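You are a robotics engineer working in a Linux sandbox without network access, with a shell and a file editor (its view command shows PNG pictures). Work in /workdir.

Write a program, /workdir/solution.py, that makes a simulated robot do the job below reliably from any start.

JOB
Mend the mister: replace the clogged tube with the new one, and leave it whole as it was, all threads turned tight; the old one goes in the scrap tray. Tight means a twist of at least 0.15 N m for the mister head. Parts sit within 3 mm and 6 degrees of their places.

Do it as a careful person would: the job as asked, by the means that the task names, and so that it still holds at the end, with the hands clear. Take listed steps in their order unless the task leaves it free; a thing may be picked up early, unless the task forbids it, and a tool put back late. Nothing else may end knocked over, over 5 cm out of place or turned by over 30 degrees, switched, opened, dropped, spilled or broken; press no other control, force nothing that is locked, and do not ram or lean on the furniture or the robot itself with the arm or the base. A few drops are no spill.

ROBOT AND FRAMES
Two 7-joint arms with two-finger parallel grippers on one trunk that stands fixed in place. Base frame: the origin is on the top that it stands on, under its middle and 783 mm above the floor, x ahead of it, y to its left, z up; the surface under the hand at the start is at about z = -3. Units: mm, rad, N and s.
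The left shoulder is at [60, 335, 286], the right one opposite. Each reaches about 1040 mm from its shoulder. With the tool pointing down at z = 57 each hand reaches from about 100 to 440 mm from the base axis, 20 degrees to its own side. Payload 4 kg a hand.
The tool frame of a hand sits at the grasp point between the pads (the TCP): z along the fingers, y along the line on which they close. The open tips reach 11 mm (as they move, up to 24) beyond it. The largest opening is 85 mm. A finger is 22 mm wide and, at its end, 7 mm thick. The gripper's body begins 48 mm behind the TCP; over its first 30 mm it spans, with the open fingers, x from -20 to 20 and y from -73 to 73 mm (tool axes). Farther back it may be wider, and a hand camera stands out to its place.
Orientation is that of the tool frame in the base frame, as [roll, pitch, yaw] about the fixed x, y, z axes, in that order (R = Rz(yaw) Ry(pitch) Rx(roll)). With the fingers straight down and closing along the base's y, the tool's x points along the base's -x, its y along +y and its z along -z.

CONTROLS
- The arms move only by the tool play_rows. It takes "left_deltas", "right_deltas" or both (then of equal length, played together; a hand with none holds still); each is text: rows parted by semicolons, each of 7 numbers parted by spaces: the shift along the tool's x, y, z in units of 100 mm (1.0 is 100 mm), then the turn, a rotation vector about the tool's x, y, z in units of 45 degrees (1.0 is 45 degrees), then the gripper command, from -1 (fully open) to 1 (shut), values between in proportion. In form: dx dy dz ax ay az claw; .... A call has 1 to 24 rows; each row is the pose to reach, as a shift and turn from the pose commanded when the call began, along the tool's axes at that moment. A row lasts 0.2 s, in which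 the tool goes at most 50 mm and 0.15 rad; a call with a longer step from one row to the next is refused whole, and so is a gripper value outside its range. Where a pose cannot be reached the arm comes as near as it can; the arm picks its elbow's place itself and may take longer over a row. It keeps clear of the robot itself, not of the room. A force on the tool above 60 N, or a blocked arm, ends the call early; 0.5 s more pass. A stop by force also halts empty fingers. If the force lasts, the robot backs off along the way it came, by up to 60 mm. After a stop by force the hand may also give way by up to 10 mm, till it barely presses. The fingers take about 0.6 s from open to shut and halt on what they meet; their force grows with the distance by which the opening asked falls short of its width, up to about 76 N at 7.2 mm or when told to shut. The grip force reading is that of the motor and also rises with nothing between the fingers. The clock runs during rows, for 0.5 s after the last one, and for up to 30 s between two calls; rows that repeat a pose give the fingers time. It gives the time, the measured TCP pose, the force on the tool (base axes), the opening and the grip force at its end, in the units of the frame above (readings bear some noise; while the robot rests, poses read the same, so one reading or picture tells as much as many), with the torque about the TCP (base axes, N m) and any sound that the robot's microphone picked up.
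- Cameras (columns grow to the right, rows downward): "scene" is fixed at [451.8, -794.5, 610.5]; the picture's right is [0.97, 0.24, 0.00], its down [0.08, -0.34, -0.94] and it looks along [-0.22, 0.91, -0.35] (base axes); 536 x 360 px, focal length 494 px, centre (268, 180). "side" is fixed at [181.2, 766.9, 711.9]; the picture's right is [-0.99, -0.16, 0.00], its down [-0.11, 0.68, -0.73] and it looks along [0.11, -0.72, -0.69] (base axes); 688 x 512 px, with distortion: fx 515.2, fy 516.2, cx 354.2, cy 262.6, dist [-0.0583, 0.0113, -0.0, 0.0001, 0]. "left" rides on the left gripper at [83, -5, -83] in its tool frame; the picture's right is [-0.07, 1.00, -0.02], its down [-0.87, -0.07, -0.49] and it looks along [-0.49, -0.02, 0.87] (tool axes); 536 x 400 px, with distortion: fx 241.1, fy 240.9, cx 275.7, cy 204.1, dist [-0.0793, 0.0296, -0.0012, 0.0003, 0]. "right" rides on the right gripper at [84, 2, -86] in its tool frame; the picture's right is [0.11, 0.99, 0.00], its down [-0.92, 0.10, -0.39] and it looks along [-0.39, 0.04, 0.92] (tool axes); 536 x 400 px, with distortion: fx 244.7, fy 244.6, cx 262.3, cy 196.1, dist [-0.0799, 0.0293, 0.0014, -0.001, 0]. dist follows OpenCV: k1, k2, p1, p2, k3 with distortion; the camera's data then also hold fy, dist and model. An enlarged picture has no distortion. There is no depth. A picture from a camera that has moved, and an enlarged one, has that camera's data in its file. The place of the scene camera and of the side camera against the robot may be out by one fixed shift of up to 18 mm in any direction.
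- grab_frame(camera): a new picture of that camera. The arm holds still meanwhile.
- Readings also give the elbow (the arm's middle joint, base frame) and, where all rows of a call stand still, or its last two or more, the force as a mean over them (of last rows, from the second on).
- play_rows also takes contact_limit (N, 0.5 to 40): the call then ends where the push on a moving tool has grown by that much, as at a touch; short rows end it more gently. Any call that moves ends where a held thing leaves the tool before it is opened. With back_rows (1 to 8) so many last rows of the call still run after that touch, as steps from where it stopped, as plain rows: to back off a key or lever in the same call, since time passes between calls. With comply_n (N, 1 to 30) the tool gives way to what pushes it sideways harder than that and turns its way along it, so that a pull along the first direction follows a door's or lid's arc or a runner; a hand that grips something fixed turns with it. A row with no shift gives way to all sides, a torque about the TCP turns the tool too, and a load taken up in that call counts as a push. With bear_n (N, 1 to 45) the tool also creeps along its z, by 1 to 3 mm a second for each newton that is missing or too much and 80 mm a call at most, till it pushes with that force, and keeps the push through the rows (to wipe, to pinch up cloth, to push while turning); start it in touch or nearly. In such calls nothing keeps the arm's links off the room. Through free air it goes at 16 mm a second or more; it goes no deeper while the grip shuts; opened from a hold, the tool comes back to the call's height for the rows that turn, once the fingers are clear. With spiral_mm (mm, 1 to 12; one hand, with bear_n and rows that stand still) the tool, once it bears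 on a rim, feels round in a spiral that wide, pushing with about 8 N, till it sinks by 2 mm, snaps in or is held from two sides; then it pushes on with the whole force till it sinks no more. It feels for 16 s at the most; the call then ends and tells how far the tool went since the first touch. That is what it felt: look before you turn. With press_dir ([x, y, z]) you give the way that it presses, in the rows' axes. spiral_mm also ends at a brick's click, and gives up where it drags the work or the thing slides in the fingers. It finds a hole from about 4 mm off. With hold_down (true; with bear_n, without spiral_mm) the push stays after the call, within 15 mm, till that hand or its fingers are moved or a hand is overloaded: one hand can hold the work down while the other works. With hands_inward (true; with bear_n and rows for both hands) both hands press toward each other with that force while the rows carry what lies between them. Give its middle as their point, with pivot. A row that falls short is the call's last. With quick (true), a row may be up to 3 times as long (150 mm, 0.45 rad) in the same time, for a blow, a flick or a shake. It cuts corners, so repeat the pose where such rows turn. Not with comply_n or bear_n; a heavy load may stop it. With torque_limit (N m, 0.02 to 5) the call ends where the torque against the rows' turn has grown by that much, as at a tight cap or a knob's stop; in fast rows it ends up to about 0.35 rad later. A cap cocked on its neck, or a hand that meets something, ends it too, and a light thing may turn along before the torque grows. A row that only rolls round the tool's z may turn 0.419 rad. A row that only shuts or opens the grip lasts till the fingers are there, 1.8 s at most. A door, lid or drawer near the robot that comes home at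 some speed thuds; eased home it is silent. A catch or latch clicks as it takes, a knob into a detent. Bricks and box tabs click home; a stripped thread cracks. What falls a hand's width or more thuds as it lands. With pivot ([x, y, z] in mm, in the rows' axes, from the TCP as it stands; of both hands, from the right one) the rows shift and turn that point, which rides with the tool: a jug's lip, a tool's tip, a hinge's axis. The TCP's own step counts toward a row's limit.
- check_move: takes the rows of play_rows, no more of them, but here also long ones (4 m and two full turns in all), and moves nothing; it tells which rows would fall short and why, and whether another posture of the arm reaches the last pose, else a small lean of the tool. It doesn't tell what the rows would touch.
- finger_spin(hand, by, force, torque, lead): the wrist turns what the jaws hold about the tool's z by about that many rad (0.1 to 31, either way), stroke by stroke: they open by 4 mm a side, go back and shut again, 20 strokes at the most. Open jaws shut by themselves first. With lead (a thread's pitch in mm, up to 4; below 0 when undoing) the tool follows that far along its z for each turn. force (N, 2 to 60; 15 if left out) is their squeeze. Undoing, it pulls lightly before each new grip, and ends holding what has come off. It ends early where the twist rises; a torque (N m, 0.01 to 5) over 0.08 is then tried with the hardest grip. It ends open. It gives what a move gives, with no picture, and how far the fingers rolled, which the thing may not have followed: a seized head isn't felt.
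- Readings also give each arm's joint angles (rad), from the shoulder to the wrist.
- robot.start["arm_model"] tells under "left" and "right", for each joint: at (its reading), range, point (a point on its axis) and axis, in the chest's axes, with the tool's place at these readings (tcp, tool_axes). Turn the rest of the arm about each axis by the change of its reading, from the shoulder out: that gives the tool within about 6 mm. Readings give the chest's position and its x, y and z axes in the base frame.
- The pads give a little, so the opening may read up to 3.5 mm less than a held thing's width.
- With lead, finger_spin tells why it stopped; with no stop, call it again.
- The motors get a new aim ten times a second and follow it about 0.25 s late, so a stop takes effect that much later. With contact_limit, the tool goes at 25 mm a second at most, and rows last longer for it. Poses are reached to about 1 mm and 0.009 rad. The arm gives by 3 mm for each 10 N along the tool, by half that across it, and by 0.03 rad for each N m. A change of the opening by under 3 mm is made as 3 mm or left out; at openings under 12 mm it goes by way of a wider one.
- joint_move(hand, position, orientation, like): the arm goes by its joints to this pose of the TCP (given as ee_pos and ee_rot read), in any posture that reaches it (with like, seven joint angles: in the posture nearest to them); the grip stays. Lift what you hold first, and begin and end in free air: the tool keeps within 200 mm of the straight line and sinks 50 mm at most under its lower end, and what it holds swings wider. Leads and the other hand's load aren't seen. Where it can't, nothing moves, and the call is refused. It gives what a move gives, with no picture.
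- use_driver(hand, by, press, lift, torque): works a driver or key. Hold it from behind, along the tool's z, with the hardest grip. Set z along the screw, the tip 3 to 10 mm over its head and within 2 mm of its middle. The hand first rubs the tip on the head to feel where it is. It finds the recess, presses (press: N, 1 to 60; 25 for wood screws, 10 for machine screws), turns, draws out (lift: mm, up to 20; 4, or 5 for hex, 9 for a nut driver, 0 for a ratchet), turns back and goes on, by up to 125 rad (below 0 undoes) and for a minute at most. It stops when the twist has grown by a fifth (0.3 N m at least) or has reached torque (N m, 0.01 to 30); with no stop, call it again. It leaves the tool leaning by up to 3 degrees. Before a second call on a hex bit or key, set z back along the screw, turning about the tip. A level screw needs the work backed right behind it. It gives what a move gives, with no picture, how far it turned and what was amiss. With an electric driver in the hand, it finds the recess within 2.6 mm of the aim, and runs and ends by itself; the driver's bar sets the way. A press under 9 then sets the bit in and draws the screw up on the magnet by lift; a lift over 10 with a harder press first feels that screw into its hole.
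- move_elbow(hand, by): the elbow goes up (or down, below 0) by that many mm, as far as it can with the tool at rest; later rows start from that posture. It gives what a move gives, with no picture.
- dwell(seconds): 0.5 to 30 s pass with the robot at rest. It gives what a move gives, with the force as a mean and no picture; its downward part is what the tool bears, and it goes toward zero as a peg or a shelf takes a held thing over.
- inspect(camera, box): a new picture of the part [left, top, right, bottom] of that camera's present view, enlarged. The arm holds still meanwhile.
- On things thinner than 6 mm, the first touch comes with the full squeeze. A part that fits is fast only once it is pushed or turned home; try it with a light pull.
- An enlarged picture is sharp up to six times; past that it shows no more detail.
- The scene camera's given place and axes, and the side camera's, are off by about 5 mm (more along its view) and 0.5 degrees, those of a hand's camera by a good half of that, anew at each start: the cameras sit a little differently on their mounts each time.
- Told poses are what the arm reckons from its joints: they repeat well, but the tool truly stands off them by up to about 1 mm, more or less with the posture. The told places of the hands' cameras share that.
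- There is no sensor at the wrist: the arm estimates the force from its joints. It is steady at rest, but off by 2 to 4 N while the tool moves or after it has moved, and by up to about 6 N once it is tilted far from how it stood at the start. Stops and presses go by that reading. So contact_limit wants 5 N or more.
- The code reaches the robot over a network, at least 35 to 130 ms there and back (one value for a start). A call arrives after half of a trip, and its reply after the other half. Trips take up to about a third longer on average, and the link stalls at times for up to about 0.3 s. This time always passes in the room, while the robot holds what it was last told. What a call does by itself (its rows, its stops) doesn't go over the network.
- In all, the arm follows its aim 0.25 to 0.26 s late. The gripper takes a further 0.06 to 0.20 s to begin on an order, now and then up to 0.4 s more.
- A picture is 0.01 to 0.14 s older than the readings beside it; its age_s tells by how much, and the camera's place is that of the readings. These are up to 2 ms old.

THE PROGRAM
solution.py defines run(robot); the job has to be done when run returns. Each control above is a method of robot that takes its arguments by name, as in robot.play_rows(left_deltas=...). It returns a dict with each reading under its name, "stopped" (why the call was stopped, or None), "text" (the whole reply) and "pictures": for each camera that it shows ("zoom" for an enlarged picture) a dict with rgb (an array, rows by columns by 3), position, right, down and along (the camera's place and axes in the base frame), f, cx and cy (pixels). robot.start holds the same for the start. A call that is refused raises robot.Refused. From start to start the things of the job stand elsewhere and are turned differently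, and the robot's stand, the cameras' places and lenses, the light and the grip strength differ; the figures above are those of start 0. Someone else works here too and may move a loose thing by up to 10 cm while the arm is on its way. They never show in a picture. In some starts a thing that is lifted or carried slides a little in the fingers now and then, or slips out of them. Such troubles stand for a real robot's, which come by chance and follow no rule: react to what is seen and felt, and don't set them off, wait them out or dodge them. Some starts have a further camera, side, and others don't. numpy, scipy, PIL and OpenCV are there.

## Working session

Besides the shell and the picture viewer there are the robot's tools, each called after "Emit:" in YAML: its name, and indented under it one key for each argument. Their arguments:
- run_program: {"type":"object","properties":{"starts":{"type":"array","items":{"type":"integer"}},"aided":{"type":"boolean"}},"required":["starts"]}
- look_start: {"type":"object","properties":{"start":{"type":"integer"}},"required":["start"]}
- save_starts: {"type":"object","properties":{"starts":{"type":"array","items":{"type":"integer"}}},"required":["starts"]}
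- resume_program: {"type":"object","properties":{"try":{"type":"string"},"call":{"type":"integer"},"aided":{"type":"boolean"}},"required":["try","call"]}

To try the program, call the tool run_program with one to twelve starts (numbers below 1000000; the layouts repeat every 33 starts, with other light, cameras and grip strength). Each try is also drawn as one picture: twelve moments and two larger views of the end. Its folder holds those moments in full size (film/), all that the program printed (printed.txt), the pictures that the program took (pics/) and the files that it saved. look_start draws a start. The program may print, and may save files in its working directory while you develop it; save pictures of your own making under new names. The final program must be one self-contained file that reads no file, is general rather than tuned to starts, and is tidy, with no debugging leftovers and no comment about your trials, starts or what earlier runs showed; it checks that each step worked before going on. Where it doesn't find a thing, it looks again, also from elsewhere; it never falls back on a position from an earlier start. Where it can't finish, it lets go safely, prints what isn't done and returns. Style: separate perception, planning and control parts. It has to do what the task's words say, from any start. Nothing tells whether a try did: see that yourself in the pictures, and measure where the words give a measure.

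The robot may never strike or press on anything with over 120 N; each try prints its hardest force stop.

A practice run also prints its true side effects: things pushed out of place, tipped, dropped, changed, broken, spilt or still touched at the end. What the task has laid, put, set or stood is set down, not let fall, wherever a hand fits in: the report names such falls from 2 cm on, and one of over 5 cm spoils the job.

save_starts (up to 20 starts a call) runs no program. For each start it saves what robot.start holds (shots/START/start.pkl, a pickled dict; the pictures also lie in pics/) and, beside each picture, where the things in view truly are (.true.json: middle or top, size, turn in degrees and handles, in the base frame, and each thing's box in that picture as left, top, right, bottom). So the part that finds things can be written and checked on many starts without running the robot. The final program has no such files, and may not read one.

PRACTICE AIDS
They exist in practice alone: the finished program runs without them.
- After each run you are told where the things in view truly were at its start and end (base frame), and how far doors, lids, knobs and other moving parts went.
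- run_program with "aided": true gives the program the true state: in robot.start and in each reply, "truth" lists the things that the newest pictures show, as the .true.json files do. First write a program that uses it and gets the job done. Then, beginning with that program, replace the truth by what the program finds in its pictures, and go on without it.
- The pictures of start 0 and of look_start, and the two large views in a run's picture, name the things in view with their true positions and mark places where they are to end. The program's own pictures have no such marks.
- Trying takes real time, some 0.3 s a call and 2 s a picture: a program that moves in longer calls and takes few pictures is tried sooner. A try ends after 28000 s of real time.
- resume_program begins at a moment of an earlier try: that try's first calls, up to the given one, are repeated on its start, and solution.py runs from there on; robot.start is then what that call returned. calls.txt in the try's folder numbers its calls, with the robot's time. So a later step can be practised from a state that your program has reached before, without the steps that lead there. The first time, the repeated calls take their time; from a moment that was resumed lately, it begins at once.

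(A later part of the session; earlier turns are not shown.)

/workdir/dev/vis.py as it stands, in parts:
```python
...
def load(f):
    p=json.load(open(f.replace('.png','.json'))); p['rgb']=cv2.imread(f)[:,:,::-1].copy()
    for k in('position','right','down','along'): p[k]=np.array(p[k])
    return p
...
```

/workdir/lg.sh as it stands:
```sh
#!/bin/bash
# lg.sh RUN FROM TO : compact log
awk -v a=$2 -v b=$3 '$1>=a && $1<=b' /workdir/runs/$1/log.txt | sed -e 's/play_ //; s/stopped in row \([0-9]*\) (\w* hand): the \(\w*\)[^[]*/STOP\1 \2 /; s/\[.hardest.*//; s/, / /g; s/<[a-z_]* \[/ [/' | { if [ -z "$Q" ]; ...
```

Emit:
run_program:
  starts: [3,5,12,14,16,22]
  aided: true

```text
start 3: the program ran to its end; ended at 602 s after 358 calls; force stops 0; side effects: none; picture: runs/014_start3/film.png
truly, at the start (base frame, mm): mister bottle middle [340.0, 193.0, 55.0], turned -178.0 degrees; new tube middle [283.0, 321.0, 67.0], turned -46.0 degrees; mister head middle [327.0, 189.0, 136.0], turned 16.0 degrees; scrap top [188.0, 323.0, -3.0], turned -84.0 degrees; iron rest middle [324.0, -101.0, 6.0], turned -81.0 degrees; tube holder middle [283.0, 321.0, 35.0], turned -126.0 degrees; white napkin middle [540.0, 249.0, -7.0], its own corners [[323.0, 394.0, -6.0], [396.0, 55.0, -7.0], [734.0, 113.0, -6.0], [663.0, 453.0, -6.0]], 100% lying open; scrap tray middle [188.0, 323.0, 7.0], turned -84.0 degrees; cream shawl middle [643.0, -240.0, 78.0], its own corners [[499.0, -105.0, 76.0], [543.0, -411.0, 76.0], [548.0, -408.0, 82.0], [504.0, -106.0, 82.0]], 28% lying open; maroon wrap middle [623.0, -261.0, 58.0], its own corners [[484.0, -107.0, 54.0], [538.0, -463.0, 55.0], [542.0, -456.0, 59.0], [489.0, -108.0, 59.0]], 29% lying open; green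 scarf middle [617.0, -259.0, 45.0], its own corners [[478.0, -107.0, 42.0], [530.0, -449.0, 43.0], [535.0, -446.0, 45.0], [484.0, -108.0, 44.0]], 28% lying open
truly, at the end (base frame, mm): mister bottle middle [346.0, 196.0, 55.0], turned 177.0 degrees; mister head middle [349.0, 209.0, 135.0], turned -105.0 degrees; clogged tube middle [187.0, 340.0, 7.0], turned -171.0 degrees; scrap top [188.0, 324.0, -3.0], turned -84.0 degrees; tube holder middle [283.0, 321.0, 35.0], turned -126.0 degrees; iron rest middle [324.0, -101.0, 6.0], turned -81.0 degrees; scrap tray middle [188.0, 324.0, 7.0], turned -84.0 degrees; white napkin middle [540.0, 249.0, -7.0], its own corners [[323.0, 394.0, -6.0], [396.0, 55.0, -7.0], [734.0, 113.0, -6.0], [663.0, 453.0, -6.0]], 100% lying open
  held mister head off [0.3 0.8 3.7] tilt 0 0
Trying to screw the head on tight: the left arm was stopped (stopped in row 24 (left hand): the arm was blocked (upper arm on something outside); the commanded pose is now the measured one).
Trying to screw the head on tight: the left arm was stopped (stopped in row 22 (left hand): the arm was blocked (upper arm on something outside); the commanded pose is now the measured one).
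Trying to screw the head on tight: the mister head came tight before it was home.
  held mister head off [0.6 0.2 4.2] tilt 0 0
Done: the new tube is in, the head is tight and the clogged tube lies in the scrap tray.

start 5: the program ran to its end; ended at 407 s after 235 calls; force stops 0; side effects: none; picture: runs/014_start5/film.png
truly, at the start (base frame, mm): mister bottle middle [236.0, 219.0, 53.0], turned -177.0 degrees; new tube middle [232.0, 483.0, 64.0], turned 33.0 degrees; mister head middle [238.0, 232.0, 130.0], turned -100.0 degrees; scrap top [154.0, 427.0, -4.0], turned -90.0 degrees; iron rest middle [273.0, 4.0, 4.0], turned -82.0 degrees; lid middle [502.0, 781.0, 376.0], turned -43.0 degrees; cream shawl middle [589.0, -140.0, 77.0], its own corners [[447.0, -3.0, 75.0], [486.0, -310.0, 75.0], [491.0, -307.0, 81.0], [452.0, -4.0, 81.0]], 28% lying open; maroon wrap middle [569.0, -161.0, 57.0], its own corners [[433.0, -5.0, 53.0], [481.0, -362.0, 54.0], [485.0, -355.0, 58.0], [438.0, -6.0, 58.0]], 29% lying open; green scarf middle [563.0, -159.0, 44.0], its own corners [[427.0, -5.0, 41.0], [472.0, -347.0, 42.0], [477.0, -344.0, 44.0], [433.0, -6.0, 43.0]], 28% lying open; laundry detergent middle [502.0, 781.0, 251.0], turned -43.0 degrees; striped towel middle [582.0, -158.0, 30.0], its own corners [[431.0, 1.0, 26.0], [479.0, -350.0, 27.0], [484.0, -350.0, 32.0], [437.0, 0.0, 32.0]], 27% lying open; lint roller middle [329.0, 821.0, 135.0], turned -61.0 degrees; navy towel middle [593.0, -146.0, 6.0], its own corners [[445.0, 10.0, 2.0], [492.0, -332.0, 2.0], [498.0, -331.0, 9.0], [451.0, 9.0, 9.0]], 28% lying open; tube holder middle [232.0, 483.0, 33.0], turned -78.0 degrees; peg basket middle [403.0, 874.0, 576.0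], turned -82.0 degrees
truly, at the end (base frame, mm): mister bottle middle [237.0, 217.0, 53.0], turned -179.0 degrees; mister head middle [227.0, 227.0, 130.0], turned -43.0 degrees; clogged tube middle [167.0, 409.0, 5.0], turned 175.0 degrees; scrap top [154.0, 427.0, -4.0], turned -90.0 degrees; iron rest middle [273.0, 4.0, 4.0], turned -82.0 degrees; scrap tray middle [154.0, 427.0, 6.0], turned -90.0 degrees; white napkin middle [494.0, 350.0, -7.0], its own corners [[280.0, 499.0, -7.0], [347.0, 159.0, -8.0], [686.0, 211.0, -7.0], [621.0, 552.0, -7.0]], 100% lying open; tube holder middle [233.0, 483.0, 33.0], turned -78.0 degrees; green scarf middle [563.0, -159.0, 44.0], its own corners [[427.0, -5.0, 41.0], [472.0, -347.0, 42.0], [477.0, -344.0, 44.0], [433.0, -6.0, 43.0]], 28% lying open; maroon wrap middle [569.0, -161.0, 57.0], its own corners [[433.0, -5.0, 53.0], [481.0, -362.0, 54.0], [485.0, -355.0, 58.0], [438.0, -6.0, 58.0]], 29% lying open; cream shawl middle [589.0, -140.0, 77.0], its own corners [[447.0, -3.0, 75.0], [486.0, -310.0, 75.0], [491.0, -307.0, 81.0], [452.0, -4.0, 81.0]], 28% lying open
  held mister head off [0.8 0.4 4.2] tilt 0 0
Done: the new tube is in, the head is tight and the clogged tube lies in the scrap tray.

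start 12: the program ran to its end; ended at 710 s after 388 calls; force stops 0; side effects: none; picture: runs/014_start12/film.png
truly, at the start (base frame, mm): mister bottle middle [340.0, 203.0, 63.0], turned 152.0 degrees; new tube middle [346.0, 411.0, 75.0], turned 52.0 degrees; mister head middle [352.0, 196.0, 146.0], turned 152.0 degrees; scrap top [248.0, 372.0, 2.0], turned -89.0 degrees; iron rest middle [304.0, -53.0, 12.0], turned -93.0 degrees; tube holder middle [346.0, 411.0, 42.0], turned -82.0 degrees; scrap tray middle [248.0, 372.0, 14.0], turned -89.0 degrees
truly, at the end (base frame, mm): mister bottle middle [341.0, 205.0, 63.0], turned 147.0 degrees; mister head middle [334.0, 217.0, 146.0], turned -59.0 degrees; clogged tube middle [236.0, 381.0, 13.0], turned -174.0 degrees; scrap top [248.0, 373.0, 2.0], turned -89.0 degrees; iron rest middle [304.0, -53.0, 12.0], turned -93.0 degrees; scrap tray middle [248.0, 373.0, 14.0], turned -89.0 degrees; tube holder middle [346.0, 411.0, 42.0], turned -82.0 degrees; white napkin middle [588.0, 244.0, -1.0], its own corners [[407.0, 431.0, -1.0], [406.0, 84.0, -1.0], [749.0, 70.0, 0.0], [751.0, 417.0, -1.0]], 100% lying open
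Trying to screw the head on tight: the mister head came tight before it was home.
  held mister head off [ 0.7 -0.7  6.2] tilt 1 0
Done: the new tube is in, the head is tight and the clogged tube lies in the scrap tray.

start 14: the program ran to its end; ended at 445 s after 249 calls; force stops 0; side effects: none; picture: runs/014_start14/film.png
truly, at the start (base frame, mm): mister bottle middle [323.0, -6.0, 58.0], turned -162.0 degrees; new tube middle [380.0, 119.0, 69.0], turned -90.0 degrees; mister head middle [316.0, -17.0, 135.0], turned 58.0 degrees; scrap top [246.0, 253.0, 3.0], turned -85.0 degrees; tube holder middle [380.0, 119.0, 39.0], turned -90.0 degrees; iron rest middle [249.0, -195.0, 13.0], turned -102.0 degrees; scrap tray middle [246.0, 253.0, 14.0], turned -85.0 degrees; white napkin middle [573.0, 58.0, 0.0], its own corners [[421.0, 270.0, 0.0], [370.0, -74.0, -1.0], [708.0, -137.0, 0.0], [759.0, 206.0, 0.0]], 100% lying open
truly, at the end (base frame, mm): mister bottle middle [324.0, -7.0, 58.0], turned -55.0 degrees; mister head middle [324.0, 7.0, 134.0], turned -91.0 degrees; clogged tube middle [243.0, 263.0, 12.0], turned -173.0 degrees; scrap top [246.0, 253.0, 3.0], turned -85.0 degrees; iron rest middle [249.0, -195.0, 13.0], turned -102.0 degrees; tube holder middle [380.0, 119.0, 39.0], turned -90.0 degrees; white napkin middle [573.0, 58.0, 0.0], its own corners [[421.0, 270.0, 0.0], [370.0, -74.0, -1.0], [708.0, -137.0, 0.0], [759.0, 206.0, 0.0]], 100% lying open; scrap tray middle [246.0, 253.0, 14.0], turned -85.0 degrees; green scarf middle [469.0, -445.0, 51.0], its own corners [[392.0, -255.0, 48.0], [321.0, -593.0, 49.0], [326.0, -591.0, 51.0], [397.0, -257.0, 51.0]], 28% lying open; cream shawl middle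 [499.0, -436.0, 84.0], its own corners [[412.0, -260.0, 82.0], [346.0, -562.0, 82.0], [352.0, -561.0, 88.0], [416.0, -262.0, 88.0]], 28% lying open; maroon wrap middle [473.0, -449.0, 64.0], its own corners [[397.0, -256.0, 60.0], [324.0, -609.0, 61.0], [330.0, -604.0, 66.0], [402.0, -259.0, 65.0]], 29% lying open; striped towel middle [487.0, -450.0, 37.0], its own corners [[398.0, -251.0, 33.0], [326.0, -597.0, 34.0], [331.0, -599.0, 40.0], [403.0, -254.0, 39.0]], 27% lying open; navy towel middle [501.0, -443.0, 13.0], its own corners [[414.0, -247.0, 9.0], [345.0, -584.0, 9.0], [350.0, -586.0, 16.0], [419.0, -250.0, 16.0]], 28% lying open
Done: the new tube is in, the head is tight and the clogged tube lies in the scrap tray.

start 16: the program ran to its end; ended at 948 s after 485 calls; force stops 0; side effects: none; picture: runs/014_start16/film.png
truly, at the start (base frame, mm): mister bottle middle [366.0, 131.0, 62.0], turned -176.0 degrees; new tube middle [348.0, 202.0, 74.0], turned -76.0 degrees; mister head middle [374.0, 143.0, 149.0], turned -123.0 degrees; scrap top [237.0, 279.0, -3.0], turned -92.0 degrees; lid middle [595.0, 616.0, 378.0], turned -45.0 degrees; lint roller middle [427.0, 621.0, 138.0], turned -65.0 degrees; laundry detergent middle [595.0, 616.0, 253.0], turned -45.0 degrees; peg basket middle [552.0, 697.0, 579.0], turned -90.0 degrees; tube holder middle [348.0, 202.0, 40.0], turned -96.0 degrees; iron rest middle [356.0, -176.0, 6.0], turned -93.0 degrees
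truly, at the end (base frame, mm): mister bottle middle [369.0, 129.0, 62.0], turned -177.0 degrees; mister head middle [356.0, 137.0, 149.0], turned -32.0 degrees; clogged tube middle [227.0, 284.0, 8.0], turned -24.0 degrees; scrap top [237.0, 279.0, -3.0], turned -92.0 degrees; tube holder middle [348.0, 202.0, 40.0], turned -96.0 degrees; iron rest middle [356.0, -176.0, 6.0], turned -93.0 degrees; white napkin middle [574.0, 166.0, -6.0], its own corners [[382.0, 342.0, -6.0], [403.0, -5.0, -6.0], [746.0, 3.0, -5.0], [726.0, 349.0, -5.0]], 100% lying open; scrap tray middle [237.0, 279.0, 8.0], turned -92.0 degrees
Trying to screw the head on tight: the mister head came tight before it was home.
Trying to screw the head on tight: the mister head came tight before it was home.
  held mister head off [-0.1 -0.3  3.8] tilt 0 0
Done: the new tube is in, the head is tight and the clogged tube lies in the scrap tray.

start 22: the program ran to its end; ended at 392 s after 229 calls; force stops 0; side effects: none; picture: runs/014_start22/film.png
truly, at the start (base frame, mm): mister bottle middle [204.0, 414.0, 57.0], turned -179.0 degrees; new tube middle [223.0, 558.0, 68.0], turned 26.0 degrees; mister head middle [199.0, 401.0, 135.0], turned 71.0 degrees; scrap top [113.0, 582.0, 1.0], turned -83.0 degrees; cream shawl middle [558.0, 5.0, 82.0], its own corners [[420.0, 145.0, 79.0], [452.0, -162.0, 80.0], [457.0, -159.0, 86.0], [425.0, 144.0, 85.0]], 28% lying open; maroon wrap middle [538.0, -15.0, 62.0], its own corners [[405.0, 144.0, 57.0], [446.0, -214.0, 58.0], [450.0, -207.0, 63.0], [410.0, 142.0, 63.0]], 29% lying open; green scarf middle [532.0, -13.0, 49.0], its own corners [[399.0, 144.0, 46.0], [438.0, -199.0, 47.0], [443.0, -196.0, 49.0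], [405.0, 143.0, 48.0]], 28% lying open; striped towel middle [552.0, -12.0, 35.0], its own corners [[404.0, 150.0, 31.0], [444.0, -202.0, 32.0], [449.0, -202.0, 37.0], [410.0, 148.0, 36.0]], 27% lying open; iron rest middle [245.0, 156.0, 9.0], turned -84.0 degrees; navy towel middle [562.0, -1.0, 10.0], its own corners [[418.0, 158.0, 7.0], [458.0, -184.0, 7.0], [463.0, -184.0, 13.0], [424.0, 157.0, 14.0]], 28% lying open; tube holder middle [223.0, 558.0, 37.0], turned -44.0 degrees; white napkin middle [474.0, 498.0, -3.0], its own corners [[264.0, 651.0, -3.0], [323.0, 309.0, -3.0], [663.0, 354.0, -2.0], [605.0, 697.0, -3.0]], 100% lying open
truly, at the end (base frame, mm): mister bottle middle [206.0, 415.0, 57.0], turned 180.0 degrees; mister head middle [193.0, 418.0, 133.0], turned -13.0 degrees; clogged tube middle [105.0, 570.0, 10.0], turned 3.0 degrees; scrap top [113.0, 582.0, 1.0], turned -83.0 degrees; iron rest middle [245.0, 156.0, 9.0], turned -84.0 degrees; tube holder middle [223.0, 558.0, 37.0], turned -44.0 degrees; scrap tray middle [113.0, 582.0, 12.0], turned -83.0 degrees; white napkin middle [474.0, 498.0, -3.0], its own corners [[264.0, 651.0, -3.0], [323.0, 309.0, -3.0], [663.0, 354.0, -2.0], [605.0, 697.0, -3.0]], 100% lying open
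Done: the new tube is in, the head is tight and the clogged tube lies in the scrap tray.
```

```bash
cd /workdir && f() { Q=1 ./lg.sh $1 $2 $3 | grep -E "$4" | sed 's/ t [0-9.]* / /; s/<[a-z_<]*//; s/ L / /; s/\[["'"'"'].*//' | cut -c1-140; }; echo 3; f 014_start3 140 230 "roll<|travel" | head -16; echo 14;  f 014_start14 1 40 "set_opening<grip<hold"; f 014_start14 30 250 "roll<" | awk 'NR<14 || NR%3==0' | head -22; python - <<'E'
import pickle,glob
for s in (12,16,3):
  print(s,end=': ')
  for f in sorted(glob.glob(f'/workdir/runs/014_start{s}/look*.pkl')):
    d=pickle.load(open(f,'rb')); t=d['truth'].get('mister head'); b=d['truth'].get('mister bottle')
    if t and not d['held'] and t['centre'][2]>100: print(t['foot_top_z'],t['tilt'],b['centre'][:2],b['foot_top_z'],b['tilt'],end=' | ')
  print()
E
```

```text
3
153 joint swing [] [370.7 362.3 120.8] F [1.0 -1.6 -1.9] Mz 0.01 0.64 w 46.1 q [-0.1 0.3 -0.0 2.2 0.0 0.6 0.1]  
163 travel [7] [340.2 192.9 215.3] F [0.5 -0.4 0.2] Mz 0.07 0.59 w 23.7 q [0.2 0.1 -0.2 2.0 0.0 1.0 -0.2]  
179 roll [24 0.4] [340.7 194.3 173.7] F [-0.2 1.1 0.4] Mz 0.15 0.5 w 23.7 q [-0.3 0.3 -0.9 2.1 0.3 0.9 2.6]  
182 travel [24] [340.6 196.1 237.0] F [-0.9 -1.2 0.4] Mz -0.03 0.35 w 46.1 q [-0.0 0.1 -0.5 2.0 0.1 1.1 0.1]  
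183 travel [3] [341.4 194.8 238.0] F [0.3 0.5 -0.9] Mz -0.06 0.36 w 46.1 q [0.0 0.1 -0.4 2.0 0.0 1.1 -0.2]  
187 roll [24 0.4] [340.4 194.4 171.9] F [-1.4 1.2 0.6] Mz 0.27 0.35 w 23.7 q [-0.5 0.5 -1.2 2.1 0.6 0.9 2.3]  
190 travel [24] [335.5 197.6 227.6] F [0.2 1.5 -0.5] Mz 0.03 0.36 w 46.1 q [-0.1 0.2 -0.6 2.0 0.1 1.1 0.1]  
191 travel [4] [340.9 194.8 237.2] F [-1.1 0.4 -2.7] Mz 0.04 0.36 w 46.1 q [-0.1 0.1 -0.6 2.0 0.1 1.0 -0.3]  
195 roll [24 0.4] [340.8 195.6 173.8] F [-0.5 -1.2 -3.4] Mz 0.08 0.4 w 23.7 q [-0.5 0.5 -1.3 2.1 0.6 1.0 2.2] STOP24 arm 
198 travel [24] [340.7 196.5 232.2] F [1.1 -0.1 -2.0] Mz 0.03 0.42 w 46.1 q [-0.1 0.2 -0.7 2.0 0.1 1.1 0.0]  
199 travel [4] [340.5 195.4 239.2] F [0.3 0.2 0.5] Mz 0.11 0.43 w 46.1 q [-0.1 0.1 -0.6 2.0 0.1 1.0 -0.3]  
209 roll [24 0.4] [342.3 195.3 172.3] F [1.4 -0.7 0.1] Mz 0.01 0.31 w 23.7 q [-0.2 0.3 -0.8 2.1 0.3 0.8 0.5]  
210 roll [24 0.4] [342.0 195.2 171.7] F [0.6 -1.9 0.4] Mz 0.22 0.53 w 23.7 q [-0.4 0.4 -1.1 2.1 0.5 0.9 1.3]  
211 roll [24 0.4] [342.1 195.4 174.2] F [1.2 0.5 -0.2] Mz 0.07 0.47 w 23.7 q [-0.5 0.6 -1.4 2.1 0.7 1.0 2.0] STOP22 arm 
214 travel [24] [340.7 205.0 229.4] F [-0.5 1.0 -1.4] Mz 0.12 0.36 w 46.1 q [-0.1 0.2 -0.7 2.0 0.2 1.1 -0.2]  
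215 travel [4] [340.4 195.4 238.6] F [3.0 -0.2 -0.6] Mz 0.16 0.37 w 46.1 q [-0.1 0.1 -0.6 2.0 0.1 1.0 -0.5]  
14
20 set_opening [3] R [322.9 -11.6 70.9] F [1.2 -0.2 2.4] Mz -0.22 -0.08 w 50.7 q [-0.1 1.2 -0.2 2.4 1.4 -1.2 0.5]  
35 roll [18] [322.9 -6.1 169.3] F [1.7 -0.6 -0.7] Mz 0.01 -0.12 w 22.2 q [1.4 0.5 0.8 1.8 -0.4 1.0 -1.5]  
43 roll [18] [322.8 -6.1 170.4] F [2.0 2.3 0.2] Mz -0.01 -0.1 w 22.2 q [1.7 0.7 1.3 1.8 -0.8 1.2 -1.1]  
53 roll [18] [323.1 -5.9 172.4] F [2.6 2.6 -0.8] Mz -0.12 -0.06 w 22.2 q [1.7 0.8 1.4 1.8 -0.8 1.2 -1.1]  
64 roll [18] [322.2 -6.1 175.2] F [3.1 1.7 -1.3] Mz -0.08 -0.13 w 22.2 q [1.7 0.8 1.4 1.8 -0.8 1.3 -1.1]  
179 roll [24 0.4] [323.5 -7.7 171.6] F [-2.0 1.7 0.4] Mz -0.02 -0.06 w 22.2 q [0.8 0.4 -0.2 1.8 0.1 0.9 0.0]  
186 roll [24 0.4] [323.3 -7.9 170.4] F [-0.9 0.6 -0.9] Mz -0.1 -0.16 w 22.2 q [0.3 0.7 -1.0 1.8 0.6 1.1 2.7]  
193 roll [24 0.4] [323.7 -7.6 169.0] F [0.2 0.5 0.3] Mz -0.1 0.07 w 22.2 q [0.2 0.9 -1.3 1.7 0.9 1.3 2.5]  
201 roll [24 0.4] [323.6 -7.1 167.5] F [-0.1 -1.1 -1.2] Mz 0.02 -0.03 w 22.2 q [0.4 0.6 -0.8 1.8 0.5 1.0 0.7]  
202 roll [24 0.4] [323.8 -7.7 167.1] F [-0.8 1.4 -0.2] Mz -0.11 -0.48 w 22.2 q [0.2 0.7 -1.1 1.8 0.7 1.1 1.6]  
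203 roll [24 0.4] [323.6 -7.7 166.7] F [-1.1 -0.8 -0.1] Mz -0.02 -0.2 w 22.2 q [0.2 0.9 -1.3 1.8 0.9 1.3 2.5]  
211 roll [24 0.4] [323.3 -7.4 166.0] F [0.6 1.5 -0.3] Mz 0.03 -0.25 w 22.2 q [0.4 0.6 -0.8 1.8 0.5 1.0 0.7]  
212 roll [24 0.4] [323.5 -7.4 165.5] F [0.5 0.8 -0.8] Mz 0.03 -0.26 w 22.2 q [0.2 0.7 -1.1 1.8 0.7 1.1 1.6]  
213 roll [24 0.4] [323.9 -7.7 165.6] F [0.2 0.6 -1.3] Mz -0.13 -0.13 w 22.2 q [0.2 0.8 -1.2 1.8 0.8 1.2 1.9] STOP12 torque 
215 roll [2] [324.4 -7.7 165.6] F [0.6 0.9 -1.2] Mz 0.09 -0.25 w 22.2 q [0.2 0.8 -1.2 1.8 0.8 1.2 2.0]  
218 roll [2] [324.9 -8.1 165.6] F [0.4 -1.4 -0.7] Mz 0.53 -0.62 w 22.2 q [0.2 0.8 -1.2 1.8 0.8 1.2 2.0]  
221 roll [2] [324.7 -8.1 165.6] F [0.8 -1.6 -1.2] Mz 0.48 -0.55 w 22.2 q [0.2 0.8 -1.2 1.8 0.8 1.2 2.1]  
231 roll [24 0.4] [324.9 -7.9 165.8] F [-0.4 0.2 -0.9] Mz 0.5 -0.75 w 22.2 q [0.4 0.6 -0.7 1.8 0.4 1.0 0.3]  
241 roll [24 0.4] [324.9 -8.5 165.2] F [-0.4 2.0 0.0] Mz 0.6 -0.71 w 22.2 q [0.4 0.6 -0.7 1.8 0.4 1.0 0.3]  
12: [115.0, 177.0] 0 [340.0, 203.0] [-2.0, 129.0] 0 | [115.0, 177.0] 0 [340.0, 203.0] [-2.0, 129.0] 0 | [115.0, 177.0] 0 [341.0, 203.0] [-2.0, 129.0] 0 | [115.0, 177.0] 0 [340.0, 203.0] [-2.0, 129.0] 0 | [118.0, 181.0] 1 [342.0, 203.0] [1.0, 133.0] 1 | [118.0, 181.0] 1 [342.0, 203.0] [1.0, 133.0] 1 | [129.0, 191.0] 0 [344.0, 206.0] [11.0, 142.0] 0 | 
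16: [117.0, 182.0] 0 [366.0, 131.0] [-7.0, 131.0] 0 | [117.0, 182.0] 0 [366.0, 131.0] [-7.0, 131.0] 0 | [117.0, 182.0] 0 [366.0, 131.0] [-7.0, 131.0] 0 | [117.0, 182.0] 0 [366.0, 131.0] [-7.0, 131.0] 0 | [117.0, 182.0] 1 [367.0, 128.0] [-7.0, 131.0] 1 | [117.0, 182.0] 1 [367.0, 128.0] [-7.0, 131.0] 1 | [117.0, 182.0] 1 [367.0, 129.0] [-7.0, 131.0] 1 | [117.0, 182.0] 1 [367.0, 129.0] [-7.0, 131.0] 1 | [125.0, 190.0] 0 [369.0, 129.0] [2.0, 139.0] 0 | 
3: [107.0, 166.0] 0 [340.0, 193.0] [-7.0, 118.0] 0 | [107.0, 166.0] 0 [340.0, 193.0] [-7.0, 118.0] 0 | [107.0, 166.0] 0 [340.0, 194.0] [-7.0, 118.0] 0 | [107.0, 166.0] 0 [340.0, 194.0] [-7.0, 118.0] 0 | [111.0, 170.0] 1 [342.0, 195.0] [-4.0, 122.0] 1 | [112.0, 171.0] 1 [344.0, 196.0] [-2.0, 124.0] 1 | [110.0, 170.0] 0 [345.0, 195.0] [-2.0, 124.0] 0 | [110.0, 170.0] 0 [345.0, 195.0] [-2.0, 124.0] 0 | [119.0, 178.0] 0 [346.0, 197.0] [7.0, 132.0] 0 | 
```

```bash
cd /workdir && wc -l src/* dev/* && cat build.sh && cat src/0_geometry.py src/1_shapes.py
```

```text
   96 src/0_geometry.py
  181 src/1_shapes.py
  382 src/3_planning.py
  147 src/4_control.py
  285 src/5_job.py
   69 dev/base.py
   19 dev/e1.py
   28 dev/e2.py
   25 dev/e3.py
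   20 dev/e4.py
   27 dev/e5.py
   21 dev/e6.py
   15 dev/e7.py
   11 dev/e8.py
  100 dev/fake.py
   30 dev/kin.py
   23 dev/log.py
   86 dev/stub.py
   41 dev/vis.py
 1606 total
#!/bin/bash
# build.sh stub|dev|final [extra files]
cd /workdir; m=$1; shift
case $m in
 stub) cat src/0_*.py src/1_*.py dev/stub.py src/3_*.py src/4_*.py src/5_*.py dev/log.py "$@";;
 dev) cat src/[0-9]_*.py dev/log.py dev/rec.py "$@";;
 final) cat src/[0-9]_*.py;;
esac > ${OUT:-solution.py}
"""Mend the mister: swap its clogged dip tube for the new one.

The right hand holds the bottle from the side.  The left hand unscrews the
head and stands it on the table, lays the clogged tube in the scrap tray, puts
the new tube in the bottle and screws the head on until it is tight.

Parts: geometry, shapes, perception, planning, control, the job.
Units are mm, rad and N; a pose is a 4 x 4 matrix in the base frame.
"""
from functools import partial
from itertools import product

import cv2
import numpy as np
from scipy.sparse.csgraph import dijkstra
from scipy.spatial import ConvexHull
from scipy.spatial.distance import cdist
from scipy.spatial.transform import Rotation


class Trouble(Exception):
    """A step did not work out; it may be tried again."""


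# ================================================================== geometry

X, Y, Z = np.eye(3)
TURN = 2 * np.pi


def unit(v):
    return v / np.maximum(np.linalg.norm(v, axis=-1, keepdims=True), 1e-9)


def level(azimuth):
    """The level unit vector with this azimuth."""
    return np.array([np.cos(azimuth), np.sin(azimuth), 0.0])


def azimuth_of(v):
    return np.arctan2(v[1], v[0])


def pose(position=(0, 0, 0), turn=(0, 0, 0)):
    """The pose with this position and rotation vector."""
    result = np.eye(4)
    result[:3, :3] = cv2.Rodrigues(np.asarray(turn, float))[0]
    result[:3, 3] = position
    return result


def frame(position, y_axis, z_axis):
    """The pose with this position and these y and z axes."""
    result = np.eye(4)
    result[:3] = np.column_stack([np.cross(y_axis, z_axis), y_axis, z_axis, position])
    return result


def pointing(position, azimuth, dip):
    """A tool pose that points along an azimuth, dipping, with its camera above or ahead."""
    return frame(position, level(azimuth - np.pi / 2), level(azimuth) * np.cos(dip) - Z * np.sin(dip))


def shifted(start, shift):
    result = start.copy()
    result[..., :3, 3] += shift
    return result


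def place(where, points):
    """Points given in the frame of a pose (or of a stack of poses), in the outer frame."""
    return points @ np.swapaxes(where[..., :3, :3], -1, -2) + where[..., None, :3, 3]


def offset(start, end):
    """The shift and rotation vector from one pose to another, in the axes of the first."""
    step = np.linalg.inv(start) @ end
    return step[:3, 3], Rotation.from_matrix(step[:3, :3]).as_rotvec()


def apart(start, end):
    """The distance and the angle between two poses."""
    return tuple(np.linalg.norm(part) for part in offset(start, end))


def tilt_of(where):
    return np.arccos(np.clip(where[2, 2], -1, 1))


def straight(start, end, step, angle_step=0.12):
    """Evenly spaced poses from after the start up to the end."""
    shift, turn = offset(start, end)
    count = int(max(np.linalg.norm(shift) / step, np.linalg.norm(turn) / angle_step)) + 1
    return [start @ pose(shift * k / count, turn * k / count) for k in range(1, count + 1)]


# ==================================================================== shapes
# Nominal sizes.  The mister, its tubes and the holder share one scale, which is measured.

BOTTLE_RADIUS, BOTTLE_WALL_TOP, NECK_TOP = 29.0, 80.0, 128.0
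HEAD_HEIGHT, HEAD_WIDTH, NOZZLE_REACH = 60.0, 24.0, 51.5
HEAD_SEAT, PITCH, THREAD_TURNS = 115.0, 3.0, 2.2
THREAD_START = HEAD_SEAT + PITCH * THREAD_TURNS
TUBE_LENGTH, FLANGE_TOP, FLANGE_RADIUS, STUB_RADIUS, FILTER_RADIUS = 139.0, 121.0, 13.0, 6.0, 5.0
TUBE_SEAT, HOLDER_SEAT = 10.0, 5.7
TRAY_SIZE, TRAY_WALL, TRAY_FLOOR = (177.0, 67.0, 30.0), 3.5, 4.0


def lathe(*profile):
    """The corners of a solid of revolution with these (radius, height) rings."""
    angles = np.arange(36) * TURN / 36
    return np.array([(r * np.cos(a), r * np.sin(a), z) for r, z in profile for a in angles])


def slab(half_width, outline, bevel=0.0):
    """The corners of an (x, z) outline drawn out along y, with bevelled sides."""
    outline = np.array(outline, float)
    middle, half = (outline.max(0) + outline.min(0)) / 2, np.ptp(outline, axis=0) / 2
    layers = [(half_width - bevel, outline), (half_width, middle + (outline - middle) * (1 - bevel / half))]
    return np.array([(x, side * y, z) for y, layer in layers for x, z in layer for side in (-1, 1)])


class Piece:
    """A convex, evenly coloured piece of a thing, with sample points along its edges."""

    def __init__(self, colour, corners):
        hull = ConvexHull(corners)
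        self.colour, self.corners = colour, corners[hull.vertices]
        self.planes = np.unique(hull.equations.round(5), axis=0)
        random = np.random.default_rng(0)
        samples = []
        for face, k in product(range(len(hull.simplices)), range(3)):
            other = hull.neighbors[face, k]
            normals = hull.equations[[face, other], :3]
            if other > face and normals[0] @ normals[1] < 1 - 1e-6:
                a, b = corners[np.delete(hull.simplices[face], k)]
                length = np.linalg.norm(b - a)
                samples += [(a + (b - a) * t / length, (b - a) / length, *normals)
                            for t in np.arange(random.uniform(0, 1.5), length, 1.5)]
        self.points, self.tangents, *self.normals = np.array(samples).transpose(1, 0, 2)


class Shape:
    """Convex pieces for seeing a thing, and balls (x, y, z, radius) for keeping clear of it."""

    def __init__(self, pieces, balls):
        self.pieces = [Piece(*piece) for piece in pieces]
        self.balls = np.array(balls, float)


def bottle_shape():
    return Shape([("green", lathe((26.5, 0), (29, 2.5), (29, 80), (27.3, 86), (14, 110))),
                  ("green", lathe((14, 109), (14.2, 128)))],
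                 [(0, 0, z, 30) for z in range(5, 81, 15)] + [(0, 0, 104, 18), (0, 0, 116, 16)])


def head_shape():
    shroud = [(37, 60), (39, 58), (39, 42), (13, 36), (-14, 36), (-20, 37.5), (-22, 40.5), (-13, 58), (-8, 60)]
    return Shape([("white", lathe((17.8, 0), (17.8, 19), (17.3, 23.5))),
                  ("white", lathe((11, 23), (11, 37))),
                  ("white", slab(12, shroud, 1.2)),
                  ("green", slab(8, [(38, 43), (50.5, 43), (51.5, 44), (51.5, 58), (50.5, 59), (38, 59)], 1)),
                  ("green", slab(5, [(24, 41), (33.5, 42), (44, 7), (40, 6)]))],
                 [(0, 0, 15, 21), (-8, 0, 46, 16), (10, 0, 48, 16), (28, 0, 49, 16), (44, 0, 51, 12),
                  (33, 0, 29, 8), (38, 0, 18, 7), (41, 0, 10, 6)])


def tube_shape(colour):
    return Shape([(colour, lathe((3.2, 0), (5, 2), (5, 10), (2.6, 13))),
                  (colour, lathe((2.5, 12), (2.5, 97))),
                  (colour, lathe((3, 96), (9, 105.5), (9, 118.5))),
                  (colour, lathe((13, 118), (13, 121))),
                  (colour, lathe((6, 120.5), (6, 136.5), (4.6, 139)))],
                 [(0, 0, z, 5) for z in range(5, 100, 9)] + [(0, 0, 108, 9), (0, 0, 119, 13), (0, 0, 133, 6)])


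def holder_shape():
    return Shape([("tan", lathe((24, 0), (24, 84), (22, 86)))], [(0, 0, z, 26) for z in range(6, 77, 14)])


def tray_shape(length, width, height):
    x, y, r = length / 2, width / 2, TRAY_WALL / 2 + 0.5
    rim = [(along, side * (y - r)) for along in np.linspace(r - x, x - r, 26) for side in (-1, 1)]
    rim += [(side * (x - r), across) for across in np.linspace(r - y, y - r, 14)[1:-1] for side in (-1, 1)]
    shape = Shape([("red", slab(y, [(-x, 0), (x, 0), (x, height), (-x, height)]))],
                  [(*point, height - r, r) for point in rim])
    shape.size = np.array([length, width, height])
    return shape


class Thing:
    """A shape at a scale, and where it is believed to be (None while that is not known)."""

    def __init__(self, name, shape, scale=1.0, where=None):
        self.name, self.shape, self.scale, self.pose = name, shape, scale, where

    @property
    def position(self):
        return self.pose[:3, 3]

    def at_height(self, height):
        """The thing's own frame, moved up its axis by a nominal height."""
        return self.pose @ pose(Z * height * self.scale)

    def balls(self, where):
        balls = self.shape.balls * self.scale
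        return np.column_stack([place(where, balls[:, :3]), balls[:, 3]])


class Scene:
    """What is known of the table and of the things of the job."""

    def __init__(self):
        self.table = -5.0
        self.bottle = Thing("bottle", bottle_shape())
        self.head = Thing("mister head", head_shape())
        self.old_tube = Thing("clogged tube", tube_shape("brown"))
        self.new_tube = Thing("new tube", tube_shape("white"))
        self.holder = Thing("tube holder", holder_shape())
        self.tray = Thing("scrap tray", tray_shape(*TRAY_SIZE))
        self.bare_spots = np.zeros((0, 3))

    @property
    def scale(self):
        return self.bottle.scale

    @scale.setter
    def scale(self, value):
        for thing in (self.bottle, self.head, self.old_tube, self.new_tube, self.holder):
            thing.scale = value

    def known(self):
        things = (self.bottle, self.head, self.old_tube, self.new_tube, self.holder, self.tray)
        return [thing for thing in things if thing.pose is not None]

    def height_on(self, thing, home):
        """The nominal height of a thing's origin in the frame of the bottle or holder."""
        return offset(home.pose, thing.pose)[0][2] / self.scale

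    def on_axis(self, thing, home):
        """Whether a thing stands on or in the bottle or holder."""
        relative = np.linalg.inv(home.pose) @ thing.pose
        return np.hypot(*relative[:2, 3]) < 22 and tilt_of(relative) < 0.5 and relative[2, 3] < (NECK_TOP + 8) * self.scale

    def seated(self, thing, seat):
        """Whether a thing sits straight on the bottle, at the nominal height of its seat."""
        relative = np.linalg.inv(self.bottle.at_height(NECK_TOP)) @ thing.at_height(NECK_TOP - seat)
        return np.linalg.norm(relative[:3, 3]) < 3 and tilt_of(relative) < np.radians(6)

    def in_tray(self, tube):
        ends = place(np.linalg.inv(self.tray.pose) @ tube.pose, np.outer([0, TUBE_LENGTH * tube.scale], Z))
        return (np.abs(ends) < self.tray.shape.size * (0.5, 0.5, 1)).all()


def finger_reach(opening):
    """How far the finger tips reach beyond the TCP at an opening."""
    return np.sqrt(57.0 ** 2 - (opening / 2 - 5.5) ** 2) - 32.6


def finger_balls(opening):
    """Balls that cover the fingers' pads, in the tool frame."""
    tip, y = finger_reach(opening), opening / 2
    one = [(x, y + 3.5, tip - back, 4) for x in (-7.5, 0, 7.5) for back in (3.5, 11, 19, 27, 35)]
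    one += [(0, y + 7, tip - back, 7) for back in (14, 24, 34)]
    return np.array([(x, side * y, z, r) for x, y, z, r in one for side in (-1, 1)])


def gripper_balls(opening):
    """Balls that cover the finger links, the gripper's body and its cameras, in the tool frame."""
    tip, y = finger_reach(opening), opening / 2
    link = [(y + 8, tip - 45), *np.linspace((y + 22, tip - 50), (54 + opening / 10, -66 - opening / 5), 4)]
    half = [(x, *point, 10) for point in link for x in (-10, 10)] + [(0, 22, -70, 24), (60, 25, -148, 26)]
    middle = [(85, 0, -97, 21), (55, 0, -112, 14), (-40, 0, -88, 19), (-40, 0, -104, 19)]
    middle += [(0, 0, -back, 42) for back in (120, 145, 175, 205, 240, 275)]
    return np.array([(x, side * y, z, r) for x, y, z, r in half for side in (-1, 1)] + middle)
```

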